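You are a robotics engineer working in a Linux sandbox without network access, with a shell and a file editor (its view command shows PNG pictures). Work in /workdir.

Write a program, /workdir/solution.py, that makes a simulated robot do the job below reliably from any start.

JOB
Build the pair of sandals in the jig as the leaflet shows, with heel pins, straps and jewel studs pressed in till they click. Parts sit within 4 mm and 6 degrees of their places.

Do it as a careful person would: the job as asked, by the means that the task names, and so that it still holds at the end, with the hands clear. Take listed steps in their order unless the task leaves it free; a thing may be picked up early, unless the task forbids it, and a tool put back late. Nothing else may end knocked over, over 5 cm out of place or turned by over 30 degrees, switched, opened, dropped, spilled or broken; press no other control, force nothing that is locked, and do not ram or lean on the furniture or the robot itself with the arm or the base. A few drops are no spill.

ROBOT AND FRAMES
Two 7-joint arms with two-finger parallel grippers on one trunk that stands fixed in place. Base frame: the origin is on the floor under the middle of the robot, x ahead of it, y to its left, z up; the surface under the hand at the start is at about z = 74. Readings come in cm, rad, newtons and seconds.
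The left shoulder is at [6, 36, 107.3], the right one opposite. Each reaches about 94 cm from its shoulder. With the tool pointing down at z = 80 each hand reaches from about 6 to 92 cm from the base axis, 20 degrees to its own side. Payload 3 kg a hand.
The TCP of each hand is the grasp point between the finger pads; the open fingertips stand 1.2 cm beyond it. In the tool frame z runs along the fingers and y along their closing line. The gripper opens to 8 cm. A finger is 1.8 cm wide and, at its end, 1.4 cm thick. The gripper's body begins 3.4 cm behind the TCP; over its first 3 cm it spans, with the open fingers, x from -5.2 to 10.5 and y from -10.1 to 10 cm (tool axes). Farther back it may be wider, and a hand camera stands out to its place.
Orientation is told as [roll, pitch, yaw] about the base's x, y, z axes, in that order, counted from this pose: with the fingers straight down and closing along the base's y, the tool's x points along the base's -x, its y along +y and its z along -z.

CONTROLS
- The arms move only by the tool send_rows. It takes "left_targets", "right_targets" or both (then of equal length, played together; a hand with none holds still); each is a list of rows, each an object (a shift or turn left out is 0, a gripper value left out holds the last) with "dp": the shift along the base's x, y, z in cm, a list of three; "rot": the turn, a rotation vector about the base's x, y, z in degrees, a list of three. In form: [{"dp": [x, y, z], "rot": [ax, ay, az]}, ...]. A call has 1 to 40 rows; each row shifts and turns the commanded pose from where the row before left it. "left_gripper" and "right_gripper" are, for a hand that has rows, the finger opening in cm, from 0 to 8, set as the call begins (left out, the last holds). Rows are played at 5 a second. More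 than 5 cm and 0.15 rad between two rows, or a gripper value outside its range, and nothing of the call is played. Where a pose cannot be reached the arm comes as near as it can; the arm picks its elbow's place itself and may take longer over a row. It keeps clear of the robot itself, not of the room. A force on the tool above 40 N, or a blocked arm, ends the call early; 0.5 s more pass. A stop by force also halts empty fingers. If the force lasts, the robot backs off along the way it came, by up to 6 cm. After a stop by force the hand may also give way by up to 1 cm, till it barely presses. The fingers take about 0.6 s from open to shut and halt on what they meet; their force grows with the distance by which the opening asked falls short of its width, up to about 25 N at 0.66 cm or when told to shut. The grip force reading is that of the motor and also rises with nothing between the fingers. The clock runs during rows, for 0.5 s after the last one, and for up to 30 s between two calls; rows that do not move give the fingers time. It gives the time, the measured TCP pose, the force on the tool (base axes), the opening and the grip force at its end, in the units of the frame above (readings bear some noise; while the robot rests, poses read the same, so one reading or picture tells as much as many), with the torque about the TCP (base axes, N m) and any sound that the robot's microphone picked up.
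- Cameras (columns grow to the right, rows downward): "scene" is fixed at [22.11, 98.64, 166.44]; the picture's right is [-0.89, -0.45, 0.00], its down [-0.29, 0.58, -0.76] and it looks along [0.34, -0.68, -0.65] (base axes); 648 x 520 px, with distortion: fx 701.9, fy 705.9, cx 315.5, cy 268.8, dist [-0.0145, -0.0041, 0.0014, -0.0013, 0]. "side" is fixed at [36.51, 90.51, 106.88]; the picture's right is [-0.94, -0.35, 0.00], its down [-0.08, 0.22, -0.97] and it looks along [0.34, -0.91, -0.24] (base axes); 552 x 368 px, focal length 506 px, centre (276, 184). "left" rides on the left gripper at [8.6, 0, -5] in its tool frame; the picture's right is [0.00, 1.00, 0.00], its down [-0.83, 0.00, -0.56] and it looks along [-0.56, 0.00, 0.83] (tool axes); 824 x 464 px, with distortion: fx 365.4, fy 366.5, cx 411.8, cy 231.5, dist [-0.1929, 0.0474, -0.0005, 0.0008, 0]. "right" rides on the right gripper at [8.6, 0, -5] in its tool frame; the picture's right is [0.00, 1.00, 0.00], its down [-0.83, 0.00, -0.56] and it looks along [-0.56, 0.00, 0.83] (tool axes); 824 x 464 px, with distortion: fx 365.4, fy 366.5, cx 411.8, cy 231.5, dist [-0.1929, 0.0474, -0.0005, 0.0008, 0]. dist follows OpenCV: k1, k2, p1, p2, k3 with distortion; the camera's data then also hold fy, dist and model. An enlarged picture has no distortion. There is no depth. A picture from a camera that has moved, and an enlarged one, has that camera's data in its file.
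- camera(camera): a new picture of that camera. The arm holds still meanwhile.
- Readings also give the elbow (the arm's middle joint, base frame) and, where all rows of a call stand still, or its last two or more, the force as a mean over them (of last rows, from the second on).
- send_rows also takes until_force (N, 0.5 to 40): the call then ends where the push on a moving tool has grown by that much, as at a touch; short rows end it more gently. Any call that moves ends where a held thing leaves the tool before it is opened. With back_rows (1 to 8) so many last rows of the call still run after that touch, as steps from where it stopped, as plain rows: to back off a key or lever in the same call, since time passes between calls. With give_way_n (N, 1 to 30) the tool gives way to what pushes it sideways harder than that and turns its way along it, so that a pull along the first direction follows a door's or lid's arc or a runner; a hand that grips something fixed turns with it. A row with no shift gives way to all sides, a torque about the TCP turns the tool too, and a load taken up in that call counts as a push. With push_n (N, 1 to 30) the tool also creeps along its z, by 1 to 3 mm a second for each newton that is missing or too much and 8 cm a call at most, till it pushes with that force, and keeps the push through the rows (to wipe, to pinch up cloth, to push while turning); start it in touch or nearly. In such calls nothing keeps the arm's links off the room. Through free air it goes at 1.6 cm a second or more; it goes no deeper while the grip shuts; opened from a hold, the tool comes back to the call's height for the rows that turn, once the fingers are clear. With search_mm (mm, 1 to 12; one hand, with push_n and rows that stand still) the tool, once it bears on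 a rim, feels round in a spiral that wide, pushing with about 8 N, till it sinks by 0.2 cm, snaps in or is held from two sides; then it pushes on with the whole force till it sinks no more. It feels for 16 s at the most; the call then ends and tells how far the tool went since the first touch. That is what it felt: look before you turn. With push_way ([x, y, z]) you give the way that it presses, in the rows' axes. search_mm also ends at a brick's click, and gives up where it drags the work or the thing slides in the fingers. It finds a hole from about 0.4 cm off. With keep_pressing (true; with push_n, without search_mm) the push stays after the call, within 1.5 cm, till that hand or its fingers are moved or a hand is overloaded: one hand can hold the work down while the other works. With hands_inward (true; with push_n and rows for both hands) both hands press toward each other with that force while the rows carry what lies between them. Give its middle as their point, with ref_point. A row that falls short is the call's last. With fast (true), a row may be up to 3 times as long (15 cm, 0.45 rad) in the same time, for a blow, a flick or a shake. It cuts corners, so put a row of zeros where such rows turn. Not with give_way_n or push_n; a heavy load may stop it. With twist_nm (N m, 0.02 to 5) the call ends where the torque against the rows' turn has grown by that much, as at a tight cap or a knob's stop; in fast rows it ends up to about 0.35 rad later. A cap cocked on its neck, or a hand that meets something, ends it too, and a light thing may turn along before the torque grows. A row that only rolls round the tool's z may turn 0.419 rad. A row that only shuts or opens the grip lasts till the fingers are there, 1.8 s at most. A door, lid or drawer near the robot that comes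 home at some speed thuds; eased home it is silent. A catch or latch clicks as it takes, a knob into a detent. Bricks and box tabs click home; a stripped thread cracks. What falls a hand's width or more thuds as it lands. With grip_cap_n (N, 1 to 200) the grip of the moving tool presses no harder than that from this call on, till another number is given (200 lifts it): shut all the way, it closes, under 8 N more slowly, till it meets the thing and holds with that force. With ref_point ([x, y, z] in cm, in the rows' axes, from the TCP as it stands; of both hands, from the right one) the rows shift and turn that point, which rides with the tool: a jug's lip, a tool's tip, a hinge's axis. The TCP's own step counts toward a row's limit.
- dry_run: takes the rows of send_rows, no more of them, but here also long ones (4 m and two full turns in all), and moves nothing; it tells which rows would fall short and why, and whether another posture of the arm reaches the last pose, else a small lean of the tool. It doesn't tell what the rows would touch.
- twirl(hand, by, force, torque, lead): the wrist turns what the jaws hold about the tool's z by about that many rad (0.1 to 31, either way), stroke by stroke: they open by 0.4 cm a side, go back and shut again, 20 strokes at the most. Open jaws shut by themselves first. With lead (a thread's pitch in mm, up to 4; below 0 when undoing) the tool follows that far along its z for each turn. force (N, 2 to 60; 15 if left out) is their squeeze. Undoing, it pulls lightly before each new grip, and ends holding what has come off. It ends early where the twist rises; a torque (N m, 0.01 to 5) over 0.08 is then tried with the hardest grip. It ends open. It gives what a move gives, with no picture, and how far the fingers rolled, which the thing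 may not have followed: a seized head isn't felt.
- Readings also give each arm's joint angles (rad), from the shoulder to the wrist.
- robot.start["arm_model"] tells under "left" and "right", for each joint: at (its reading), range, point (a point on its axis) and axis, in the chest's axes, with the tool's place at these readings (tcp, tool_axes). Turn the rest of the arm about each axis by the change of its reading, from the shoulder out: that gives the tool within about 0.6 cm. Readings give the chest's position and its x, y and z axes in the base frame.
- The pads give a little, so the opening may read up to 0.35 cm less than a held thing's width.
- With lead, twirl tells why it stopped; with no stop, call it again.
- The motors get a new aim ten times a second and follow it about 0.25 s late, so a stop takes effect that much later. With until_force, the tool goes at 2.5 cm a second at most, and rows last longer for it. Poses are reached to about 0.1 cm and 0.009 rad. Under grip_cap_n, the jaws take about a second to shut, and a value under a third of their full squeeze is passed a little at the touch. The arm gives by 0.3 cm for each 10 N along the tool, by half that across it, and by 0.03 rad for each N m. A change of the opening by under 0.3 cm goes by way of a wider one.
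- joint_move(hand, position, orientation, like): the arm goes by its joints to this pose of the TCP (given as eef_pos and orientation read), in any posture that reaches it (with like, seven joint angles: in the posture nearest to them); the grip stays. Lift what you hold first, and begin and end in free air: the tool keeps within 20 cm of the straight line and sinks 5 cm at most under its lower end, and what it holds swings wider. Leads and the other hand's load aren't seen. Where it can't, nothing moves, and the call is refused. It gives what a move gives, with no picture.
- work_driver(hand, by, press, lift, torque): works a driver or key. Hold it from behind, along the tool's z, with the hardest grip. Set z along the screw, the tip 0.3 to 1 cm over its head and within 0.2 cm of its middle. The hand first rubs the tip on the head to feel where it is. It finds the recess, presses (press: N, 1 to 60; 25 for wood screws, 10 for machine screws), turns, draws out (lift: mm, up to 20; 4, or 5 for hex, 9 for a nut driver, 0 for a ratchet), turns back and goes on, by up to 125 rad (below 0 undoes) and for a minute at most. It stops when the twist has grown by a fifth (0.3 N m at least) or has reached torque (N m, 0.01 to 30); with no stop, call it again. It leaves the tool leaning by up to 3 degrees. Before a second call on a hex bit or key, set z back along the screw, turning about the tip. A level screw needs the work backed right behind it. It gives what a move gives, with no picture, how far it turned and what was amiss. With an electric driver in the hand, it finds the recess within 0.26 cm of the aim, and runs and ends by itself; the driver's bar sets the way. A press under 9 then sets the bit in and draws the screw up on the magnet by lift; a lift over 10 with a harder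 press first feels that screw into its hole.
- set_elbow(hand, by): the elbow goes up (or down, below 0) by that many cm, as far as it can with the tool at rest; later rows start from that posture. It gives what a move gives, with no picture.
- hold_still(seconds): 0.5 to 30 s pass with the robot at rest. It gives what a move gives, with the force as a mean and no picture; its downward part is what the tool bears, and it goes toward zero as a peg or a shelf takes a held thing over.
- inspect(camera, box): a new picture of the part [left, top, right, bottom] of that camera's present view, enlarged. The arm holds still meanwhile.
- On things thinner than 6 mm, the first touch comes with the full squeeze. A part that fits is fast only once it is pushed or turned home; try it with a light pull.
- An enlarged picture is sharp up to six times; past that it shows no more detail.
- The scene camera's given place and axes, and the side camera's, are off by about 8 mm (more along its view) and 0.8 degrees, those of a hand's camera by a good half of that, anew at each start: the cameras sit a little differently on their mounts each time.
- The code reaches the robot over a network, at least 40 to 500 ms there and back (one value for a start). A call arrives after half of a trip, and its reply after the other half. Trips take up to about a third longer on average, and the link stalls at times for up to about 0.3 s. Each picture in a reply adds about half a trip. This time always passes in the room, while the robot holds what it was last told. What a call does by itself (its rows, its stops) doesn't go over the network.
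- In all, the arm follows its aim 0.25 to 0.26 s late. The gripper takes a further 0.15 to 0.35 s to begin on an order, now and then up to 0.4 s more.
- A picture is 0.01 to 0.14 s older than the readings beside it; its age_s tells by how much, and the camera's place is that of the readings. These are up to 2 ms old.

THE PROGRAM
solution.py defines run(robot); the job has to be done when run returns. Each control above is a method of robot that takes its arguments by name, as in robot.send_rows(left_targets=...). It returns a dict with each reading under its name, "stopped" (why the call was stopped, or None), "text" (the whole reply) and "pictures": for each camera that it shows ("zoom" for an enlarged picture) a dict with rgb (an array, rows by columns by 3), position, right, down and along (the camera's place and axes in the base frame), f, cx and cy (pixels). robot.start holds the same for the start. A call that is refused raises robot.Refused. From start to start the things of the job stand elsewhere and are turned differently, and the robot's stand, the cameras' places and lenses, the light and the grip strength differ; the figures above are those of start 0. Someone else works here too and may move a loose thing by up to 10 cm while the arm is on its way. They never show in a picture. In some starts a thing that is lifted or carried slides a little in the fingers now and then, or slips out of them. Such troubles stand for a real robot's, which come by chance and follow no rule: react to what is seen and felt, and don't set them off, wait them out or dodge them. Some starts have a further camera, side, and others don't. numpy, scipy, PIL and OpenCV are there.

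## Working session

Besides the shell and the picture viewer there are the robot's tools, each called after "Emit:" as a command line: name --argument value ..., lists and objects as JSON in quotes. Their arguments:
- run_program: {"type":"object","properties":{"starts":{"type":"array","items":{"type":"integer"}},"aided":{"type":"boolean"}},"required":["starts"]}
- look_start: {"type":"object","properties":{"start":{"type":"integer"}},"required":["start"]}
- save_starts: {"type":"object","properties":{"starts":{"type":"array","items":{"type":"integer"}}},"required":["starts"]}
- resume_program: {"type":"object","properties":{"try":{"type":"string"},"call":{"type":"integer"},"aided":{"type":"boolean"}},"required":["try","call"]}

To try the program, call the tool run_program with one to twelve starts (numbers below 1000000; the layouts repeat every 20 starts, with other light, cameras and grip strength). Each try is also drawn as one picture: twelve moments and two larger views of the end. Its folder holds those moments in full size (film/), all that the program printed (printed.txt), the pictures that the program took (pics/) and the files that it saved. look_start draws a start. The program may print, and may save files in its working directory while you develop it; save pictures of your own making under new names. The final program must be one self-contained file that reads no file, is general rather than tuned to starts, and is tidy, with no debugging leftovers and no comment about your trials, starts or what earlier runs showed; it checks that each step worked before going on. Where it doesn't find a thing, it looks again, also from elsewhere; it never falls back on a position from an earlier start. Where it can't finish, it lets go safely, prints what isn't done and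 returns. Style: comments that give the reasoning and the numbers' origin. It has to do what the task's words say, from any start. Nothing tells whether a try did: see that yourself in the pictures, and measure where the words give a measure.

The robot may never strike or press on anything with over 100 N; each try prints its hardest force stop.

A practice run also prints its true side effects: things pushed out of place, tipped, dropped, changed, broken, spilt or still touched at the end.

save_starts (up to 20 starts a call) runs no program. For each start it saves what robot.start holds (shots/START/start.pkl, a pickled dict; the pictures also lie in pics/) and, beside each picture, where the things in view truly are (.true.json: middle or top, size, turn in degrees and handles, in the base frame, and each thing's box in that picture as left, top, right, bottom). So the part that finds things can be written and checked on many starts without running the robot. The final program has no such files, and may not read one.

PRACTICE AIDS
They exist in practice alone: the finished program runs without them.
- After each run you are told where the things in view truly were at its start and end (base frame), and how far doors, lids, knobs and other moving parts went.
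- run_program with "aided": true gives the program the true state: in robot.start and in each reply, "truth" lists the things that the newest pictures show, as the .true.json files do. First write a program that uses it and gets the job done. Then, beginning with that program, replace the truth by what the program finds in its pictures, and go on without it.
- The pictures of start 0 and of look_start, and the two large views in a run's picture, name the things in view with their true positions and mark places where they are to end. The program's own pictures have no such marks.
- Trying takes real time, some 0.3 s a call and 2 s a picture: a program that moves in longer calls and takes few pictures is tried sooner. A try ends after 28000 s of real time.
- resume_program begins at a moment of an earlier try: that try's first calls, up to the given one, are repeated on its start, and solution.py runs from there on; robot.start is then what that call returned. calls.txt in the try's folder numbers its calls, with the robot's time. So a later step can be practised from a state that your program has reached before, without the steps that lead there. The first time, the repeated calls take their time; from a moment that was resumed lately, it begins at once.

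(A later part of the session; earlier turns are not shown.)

Emit:
run_program --starts '[137,151,154,145,158,157,167]' --aided true

```text
start 137: the program ran to its end; ended at 746 s after 238 calls; force stops 0; side effects: none; picture: runs/028_start137/film.png
truly, at the start (base frame, cm): heel tip middle [79.5, 11.8, 75.3], turned -6.0 degrees; pegged heel middle [79.9, 18.6, 76.6], turned -1.0 degrees; left slotted sole middle [61.1, 23.5, 77.3], turned 0.0 degrees; bent shank middle [82.4, 45.0, 74.3], turned 80.0 degrees; left footbed middle [61.1, 34.6, 77.2], turned 0.0 degrees; heel tip middle [91.8, -18.5, 74.9], turned 160.0 degrees; pegged heel middle [78.9, -5.7, 76.6], turned -131.0 degrees; right slotted sole middle [61.1, -9.5, 77.3], turned 0.0 degrees; bent shank middle [57.3, -30.9, 74.3], turned -79.0 degrees; right footbed middle [61.1, -20.6, 77.2], turned 0.0 degrees; padded heel pin middle [59.5, 7.7, 75.7], turned -3.0 degrees; tall silver strap middle [72.1, 3.5, 77.6], turned 28.0 degrees; low glitter strap middle [94.8, 34.5, 75.9], turned -60.0 degrees; jewel stud middle [75.2, 44.3, 74.8], turned 81.0 degrees; padded heel pin middle [71.1, 11.8, 75.7], turned -89.0 degrees; tall silver strap middle [83.6, -33.2, 76.8], turned 122.0 degrees
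truly, at the end (base frame, cm): heel tip middle [52.4, 12.0, 75.7], turned 0.0 degrees; pegged heel middle [79.9, 18.6, 76.6], turned -1.0 degrees; left slotted sole middle [61.1, 23.5, 77.3], turned 0.0 degrees; bent shank middle [82.4, 45.0, 74.3], turned 80.0 degrees; left footbed middle [61.1, 34.6, 77.2], turned 0.0 degrees; heel tip middle [93.9, -17.0, 74.9], turned 169.0 degrees; pegged heel middle [78.9, -5.7, 76.6], turned -131.0 degrees; right slotted sole middle [61.1, -9.5, 77.3], turned 0.0 degrees; bent shank middle [57.3, -30.9, 74.3], turned -79.0 degrees; right footbed middle [61.1, -20.6, 77.2], turned 0.0 degrees; padded heel pin middle [43.7, -9.8, 74.9], turned -128.0 degrees; tall silver strap middle [43.6, 52.1, 76.8], turned 90.0 degrees; low glitter strap middle [94.8, 34.5, 75.9], turned -60.0 degrees; jewel stud middle [75.2, 44.3, 74.8], turned 81.0 degrees; padded heel pin middle [43.6, 24.4, 74.9], turned -63.0 degrees; tall silver strap middle [83.6, -33.2, 76.8], turned 122.0 degrees
169 Setback: the fingers didn't close on the heel tip as they should
178 Setback: the hands can't get at the heel tip
184 Setback: the hands can't get at the heel tip
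190 Setback: the hands can't get at the heel tip
196 Setback: the hands can't get at the heel tip
202 Setback: the hands can't get at the heel tip
208 Setback: the hands can't get at the heel tip
214 Setback: the hands can't get at the heel tip
220 Setback: the hands can't get at the heel tip
226 Setback: the hands can't get at the heel tip
232 Setback: the hands can't get at the heel tip
238 Setback: the hands can't get at the heel tip

start 151: the program ran to its end; ended at 1553 s after 947 calls; force stops 0; side effects: none; picture: runs/028_start151/film.png
truly, at the start (base frame, cm): heel tip middle [79.0, 10.7, 75.3], turned -7.0 degrees; pegged heel middle [79.0, 21.5, 76.6], turned 10.0 degrees; left slotted sole middle [60.2, 7.1, 76.6], turned -137.0 degrees; bent shank middle [49.2, 48.1, 74.1], turned -178.0 degrees; left footbed middle [61.1, 34.6, 77.2], turned 0.0 degrees; heel tip middle [80.3, 3.1, 75.3], turned 2.0 degrees; pegged heel middle [79.6, -4.6, 76.6], turned 5.0 degrees; right slotted sole middle [61.1, -9.5, 77.3], turned 0.0 degrees; bent shank middle [83.8, -17.6, 74.6], turned -6.0 degrees; right footbed middle [61.1, -20.6, 77.2], turned 0.0 degrees; padded heel pin middle [70.1, 23.1, 75.7], turned 141.0 degrees; tall silver strap middle [73.6, 46.4, 77.0], turned -63.0 degrees; low glitter strap middle [93.2, 35.1, 75.9], turned 86.0 degrees; jewel stud middle [66.3, 48.3, 74.8], turned 104.0 degrees; padded heel pin middle [93.6, -23.1, 74.9], turned 17.0 degrees; tall silver strap middle [67.9, -29.2, 77.2], turned 120.0 degrees
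truly, at the end (base frame, cm): heel tip middle [52.3, 12.0, 75.7], turned 1.0 degrees; pegged heel middle [52.3, 12.0, 77.6], turned 1.0 degrees; left slotted sole middle [61.1, 12.1, 77.1], turned 1.0 degrees; bent shank middle [55.8, 12.0, 77.6], turned 1.0 degrees; left footbed middle [61.1, 12.1, 77.6], turned 1.0 degrees; heel tip middle [52.4, 2.0, 75.7], turned 0.0 degrees; pegged heel middle [52.3, 2.0, 77.6], turned 0.0 degrees; right slotted sole middle [61.1, 2.0, 77.1], turned 0.0 degrees; bent shank middle [55.8, 2.0, 77.6], turned 1.0 degrees; right footbed middle [61.1, 2.0, 77.6], turned 0.0 degrees; padded heel pin middle [52.6, 12.0, 77.7], turned -67.0 degrees; tall silver strap middle [64.5, 12.1, 77.7], turned -179.0 degrees; low glitter strap middle [68.5, 12.1, 76.9], turned 1.0 degrees; jewel stud middle [64.5, 12.1, 80.7], turned 109.0 degrees; padded heel pin middle [52.7, 2.0, 77.8], turned 66.0 degrees; tall silver strap middle [64.5, 2.0, 77.7], turned 180.0 degrees
476 Setback: the pin slipped out of the right hand
600 Setback: the tall strap slipped out of the right hand
816 Setback: the stud slipped out of the right hand

start 154: the program ran to its end; ended at 1585 s after 803 calls; force stops 0; side effects: none; picture: runs/028_start154/film.png
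truly, at the start (base frame, cm): heel tip middle [77.3, 5.7, 75.3], turned -146.0 degrees; pegged heel middle [79.7, 38.6, 76.2], turned 162.0 degrees; left slotted sole middle [61.1, 13.5, 77.3], turned 0.0 degrees; bent shank middle [55.8, 32.8, 77.5], turned 0.0 degrees; left footbed middle [61.1, 24.6, 77.2], turned 0.0 degrees; heel tip middle [76.9, 13.2, 75.3], turned -163.0 degrees; pegged heel middle [60.6, -21.2, 76.6], turned 97.0 degrees; right slotted sole middle [62.4, -8.1, 76.6], turned -176.0 degrees; bent shank middle [59.2, -39.4, 75.0], turned -148.0 degrees; right footbed middle [61.1, -30.6, 77.2], turned 0.0 degrees; padded heel pin middle [69.0, 34.6, 75.2], turned -164.0 degrees; tall silver strap middle [64.1, 0.9, 77.6], turned 98.0 degrees; low glitter strap middle [77.1, 18.8, 75.3], turned 66.0 degrees; jewel stud middle [49.4, 39.8, 74.8], turned 39.0 degrees; padded heel pin middle [71.7, -44.5, 74.9], turned 30.0 degrees; tall silver strap middle [81.1, -42.7, 76.8], turned -23.0 degrees
truly, at the end (base frame, cm): heel tip middle [52.3, -8.0, 75.7], turned 1.0 degrees; pegged heel middle [52.3, 2.0, 77.6], turned 1.0 degrees; left slotted sole middle [61.1, 2.1, 77.1], turned 1.0 degrees; bent shank middle [55.8, 2.0, 77.6], turned 1.0 degrees; left footbed middle [61.1, 2.1, 77.6], turned 1.0 degrees; heel tip middle [52.4, 1.9, 75.7], turned 1.0 degrees; pegged heel middle [52.2, -8.0, 77.6], turned 1.0 degrees; right slotted sole middle [61.0, -8.0, 77.1], turned 0.0 degrees; bent shank middle [55.7, -8.0, 77.6], turned 0.0 degrees; right footbed middle [61.0, -8.0, 77.6], turned 0.0 degrees; padded heel pin middle [52.6, 1.9, 77.7], turned -89.0 degrees; tall silver strap middle [64.5, 2.1, 77.7], turned -179.0 degrees;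 low glitter strap middle [68.5, 2.1, 76.9], turned -180.0 degrees; jewel stud middle [64.5, 2.1, 80.7], turned 129.0 degrees; padded heel pin middle [52.5, -8.0, 77.7], turned 89.0 degrees; tall silver strap middle [64.4, -8.0, 77.7], turned 0.0 degrees

start 145: the program ran to its end; ended at 1441 s after 746 calls; force stops 0; side effects: none; picture: runs/028_start145/film.png
truly, at the start (base frame, cm): heel tip middle [94.2, 36.5, 74.9], turned 52.0 degrees; pegged heel middle [80.0, 19.6, 76.6], turned 3.0 degrees; left slotted sole middle [61.1, 23.5, 77.3], turned 0.0 degrees; bent shank middle [60.3, 48.8, 74.1], turned -168.0 degrees; left footbed middle [61.1, 34.6, 77.2], turned 0.0 degrees; heel tip middle [79.6, 3.2, 75.3], turned 0.0 degrees; pegged heel middle [88.7, -28.0, 76.2], turned 43.0 degrees; right slotted sole middle [51.1, -1.2, 76.7], turned 20.0 degrees; bent shank middle [52.0, -31.0, 77.1], turned -40.0 degrees; right footbed middle [61.1, -20.6, 77.2], turned 0.0 degrees; padded heel pin middle [81.5, 46.0, 74.9], turned -147.0 degrees; tall silver strap middle [56.5, 13.9, 77.6], turned -127.0 degrees; low glitter strap middle [77.8, 10.3, 76.1], turned 9.0 degrees; jewel stud middle [64.9, 41.5, 75.2], turned 153.0 degrees; padded heel pin middle [78.9, -33.4, 74.9], turned -24.0 degrees; tall silver strap middle [72.7, -10.8, 77.2], turned 27.0 degrees
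truly, at the end (base frame, cm): heel tip middle [52.3, 12.0, 75.7], turned 0.0 degrees; pegged heel middle [52.3, 12.0, 77.6], turned 0.0 degrees; left slotted sole middle [61.2, 12.0, 77.1], turned -1.0 degrees; bent shank middle [55.8, 12.0, 77.6], turned -1.0 degrees; left footbed middle [61.2, 11.9, 77.6], turned -1.0 degrees; heel tip middle [52.3, 1.9, 75.7], turned 0.0 degrees; pegged heel middle [52.2, 1.9, 77.6], turned 0.0 degrees; right slotted sole middle [61.0, 2.0, 77.1], turned 1.0 degrees; bent shank middle [55.7, 2.0, 77.6], turned 1.0 degrees; right footbed middle [61.0, 2.0, 77.6], turned 1.0 degrees; padded heel pin middle [52.6, 12.0, 77.9], turned -93.0 degrees; tall silver strap middle [64.6, 11.9, 77.7], turned -1.0 degrees; low glitter strap middle [68.6, 11.8, 76.8], turned 179.0 degrees; jewel stud middle [64.5, 11.9, 80.7], turned 149.0 degrees; padded heel pin middle [52.5, 2.0, 77.7], turned -79.0 degrees; tall silver strap middle [64.4, 2.1, 77.7], turned 0.0 degrees

start 158: the program ran to its end; ended at 1765 s after 915 calls; force stops 0; side effects: none; picture: runs/028_start158/film.png
truly, at the start (base frame, cm): heel tip middle [93.6, 35.0, 74.9], turned 34.0 degrees; pegged heel middle [79.8, 18.9, 76.6], turned 2.0 degrees; left slotted sole middle [61.1, 23.5, 77.3], turned 0.0 degrees; bent shank middle [49.6, 50.2, 74.1], turned -114.0 degrees; left footbed middle [61.1, 34.6, 77.2], turned 0.0 degrees; heel tip middle [91.7, -21.0, 74.9], turned 128.0 degrees; pegged heel middle [76.1, -10.3, 76.6], turned -5.0 degrees; right slotted sole middle [46.7, 1.4, 76.3], turned -98.0 degrees; bent shank middle [62.9, -34.1, 74.3], turned 89.0 degrees; right footbed middle [61.1, -20.6, 77.2], turned 0.0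 degrees; padded heel pin middle [66.6, 2.5, 75.7], turned 133.0 degrees; tall silver strap middle [79.6, 10.5, 77.2], turned -140.0 degrees; low glitter strap middle [71.4, 42.2, 76.1], turned -66.0 degrees; jewel stud middle [68.6, 48.3, 74.8], turned 22.0 degrees; padded heel pin middle [56.0, 5.6, 75.7], turned 170.0 degrees; tall silver strap middle [79.6, -37.4, 76.8], turned 164.0 degrees
truly, at the end (base frame, cm): heel tip middle [52.4, 12.0, 75.7], turned -1.0 degrees; pegged heel middle [52.3, 11.9, 77.6], turned 0.0 degrees; left slotted sole middle [61.1, 12.0, 77.1], turned 0.0 degrees; bent shank middle [55.8, 12.0, 77.6], turned 0.0 degrees; left footbed middle [61.1, 12.0, 77.6], turned 0.0 degrees; heel tip middle [52.2, 2.1, 75.7], turned -2.0 degrees; pegged heel middle [52.2, 2.1, 77.6], turned -2.0 degrees; right slotted sole middle [61.0, 2.0, 77.1], turned -1.0 degrees; bent shank middle [55.7, 2.0, 77.6], turned -2.0 degrees; right footbed middle [61.0, 2.0, 77.6], turned -1.0 degrees; padded heel pin middle [52.5, 2.1, 77.8], turned -87.0 degrees; tall silver strap middle [64.5, 12.0, 77.7], turned -180.0 degrees; low glitter strap middle [68.5, 12.0, 76.9], turned 0.0 degrees; jewel stud middle [64.5, 12.0, 80.7], turned 32.0 degrees; padded heel pin middle [52.6, 12.0, 77.9], turned -16.0 degrees; tall silver strap middle [64.4, 1.9, 77.7], turned -1.0 degrees
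177 Setback: the heel tip slipped out of the left hand
276 Setback: the heel slipped out of the left hand
329 Setback: the heel doesn't lie as it did
394 Setback: the right sole slipped out of the left hand
474 Setback: the shank isn't in the hand as it should be
495 Setback: the shank isn't in the hand as it should be

start 157: the program ran to its end; ended at 418 s after 221 calls; force stops 0; side effects: pair tip r is still touched; picture: runs/028_start157/film.png
truly, at the start (base frame, cm): heel tip middle [79.5, 11.8, 75.3], turned -6.0 degrees; pegged heel middle [79.9, 18.6, 76.6], turned -1.0 degrees; left slotted sole middle [61.1, 23.5, 77.3], turned 0.0 degrees; bent shank middle [82.4, 45.0, 74.3], turned 80.0 degrees; left footbed middle [61.1, 34.6, 77.2], turned 0.0 degrees; heel tip middle [91.8, -18.5, 74.9], turned 160.0 degrees; pegged heel middle [78.9, -5.7, 76.6], turned -131.0 degrees; right slotted sole middle [61.1, -9.5, 77.3], turned 0.0 degrees; bent shank middle [57.3, -30.9, 74.3], turned -79.0 degrees; right footbed middle [61.1, -20.6, 77.2], turned 0.0 degrees; padded heel pin middle [59.5, 7.7, 75.7], turned -3.0 degrees; tall silver strap middle [72.1, 3.5, 77.6], turned 28.0 degrees; low glitter strap middle [94.8, 34.5, 75.9], turned -60.0 degrees; jewel stud middle [75.2, 44.3, 74.8], turned 81.0 degrees; padded heel pin middle [71.1, 11.8, 75.7], turned -89.0 degrees; tall silver strap middle [83.6, -33.2, 76.8], turned 122.0 degrees
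truly, at the end (base frame, cm): heel tip middle [52.3, 12.0, 75.7], turned 0.0 degrees; pegged heel middle [79.9, 18.6, 76.6], turned -1.0 degrees; left slotted sole middle [61.1, 23.5, 77.3], turned 0.0 degrees; bent shank middle [82.4, 45.0, 74.3], turned 80.0 degrees; left footbed middle [61.1, 34.6, 77.2], turned 0.0 degrees; heel tip middle [45.2, -17.1, 97.1], turned 144.0 degrees; pegged heel middle [78.9, -5.7, 76.6], turned -131.0 degrees; right slotted sole middle [61.1, -9.5, 77.3], turned 0.0 degrees; bent shank middle [57.3, -30.9, 74.3], turned -79.0 degrees; right footbed middle [61.1, -20.6, 77.2], turned 0.0 degrees; padded heel pin middle [43.6, 24.2, 74.9], turned -39.0 degrees; tall silver strap middle [43.5, -9.9, 76.8], turned 0.0 degrees; low glitter strap middle [94.8, 34.5, 75.9], turned -60.0 degrees; jewel stud middle [75.2, 44.3, 74.8], turned 81.0 degrees; padded heel pin middle [43.8, 31.2, 74.9], turned -72.0 degrees; tall silver strap middle [83.6, -33.2, 76.8], turned 122.0 degrees
177 Setback: it found no way there; nothing moved
181 Setback: it found no way there; nothing moved
185 Setback: it found no way there; nothing moved
189 Setback: it found no way there; nothing moved
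193 Setback: it found no way there; nothing moved
197 Setback: it found no way there; nothing moved
201 Setback: it found no way there; nothing moved
205 Setback: it found no way there; nothing moved
209 Setback: it found no way there; nothing moved
213 Setback: it found no way there; nothing moved
217 Setback: it found no way there; nothing moved
221 Setback: it found no way there; nothing moved

start 167: the program ran to its end; ended at 1551 s after 912 calls; force stops 0; side effects: none; picture: runs/028_start167/film.png
truly, at the start (base frame, cm): heel tip middle [80.4, 7.9, 75.3], turned 4.0 degrees; pegged heel middle [76.4, 41.2, 76.2], turned -139.0 degrees; left slotted sole middle [48.1, 3.4, 76.4], turned -75.0 degrees; bent shank middle [55.7, 37.8, 77.5], turned 0.0 degrees; left footbed middle [61.1, 29.6, 77.2], turned 0.0 degrees; heel tip middle [75.3, 14.4, 75.3], turned -24.0 degrees; pegged heel middle [79.2, -12.1, 76.6], turned 1.0 degrees; right slotted sole middle [61.1, -14.5, 77.3], turned 0.0 degrees; bent shank middle [54.8, -39.2, 74.3], turned -113.0 degrees; right footbed middle [61.1, -25.6, 77.2], turned 0.0 degrees; padded heel pin middle [73.0, 20.7, 75.3], turned 151.0 degrees; tall silver strap middle [91.6, 35.2, 76.8], turned 134.0 degrees; low glitter strap middle [74.3, 6.9, 76.5], turned 166.0 degrees; jewel stud middle [67.0, 43.1, 74.8], turned 33.0 degrees; padded heel pin middle [72.0, -39.1, 74.9], turned 89.0 degrees; tall silver strap middle [93.9, -28.5, 76.8], turned -25.0 degrees
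truly, at the end (base frame, cm): heel tip middle [52.3, -3.0, 75.7], turned -1.0 degrees; pegged heel middle [52.2, 7.1, 77.6], turned 0.0 degrees; left slotted sole middle [60.9, 7.1, 77.1], turned 0.0 degrees; bent shank middle [55.6, 7.1, 77.6], turned 0.0 degrees; left footbed middle [60.9, 7.1, 77.6], turned 0.0 degrees; heel tip middle [52.2, 7.1, 75.7], turned 0.0 degrees; pegged heel middle [52.2, -3.0, 77.6], turned 0.0 degrees; right slotted sole middle [61.0, -3.0, 77.1], turned 0.0 degrees; right footbed middle [61.1, -3.1, 77.6], turned 0.0 degrees; padded heel pin middle [52.5, 7.1, 77.9], turned 7.0 degrees; tall silver strap middle [64.3, 7.1, 77.7], turned -179.0 degrees; low glitter strap middle [68.3, 7.1, 76.8], turned 0.0 degrees; jewel stud middle [64.3, 7.1, 80.7], turned 28.0 degrees; padded heel pin middle [52.6, -3.0, 77.7], turned -82.0 degrees; tall silver strap middle [64.4, -3.1, 77.7], turned 0.0 degrees; low glitter strap middle [68.4, -3.1, 76.9], turned 180.0 degrees
395 Setback: the shank isn't in the hand as it should be
624 Setback: the tall strap slipped out of the left hand
716 Setback: the fingers didn't close on the tall strap as they should
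```

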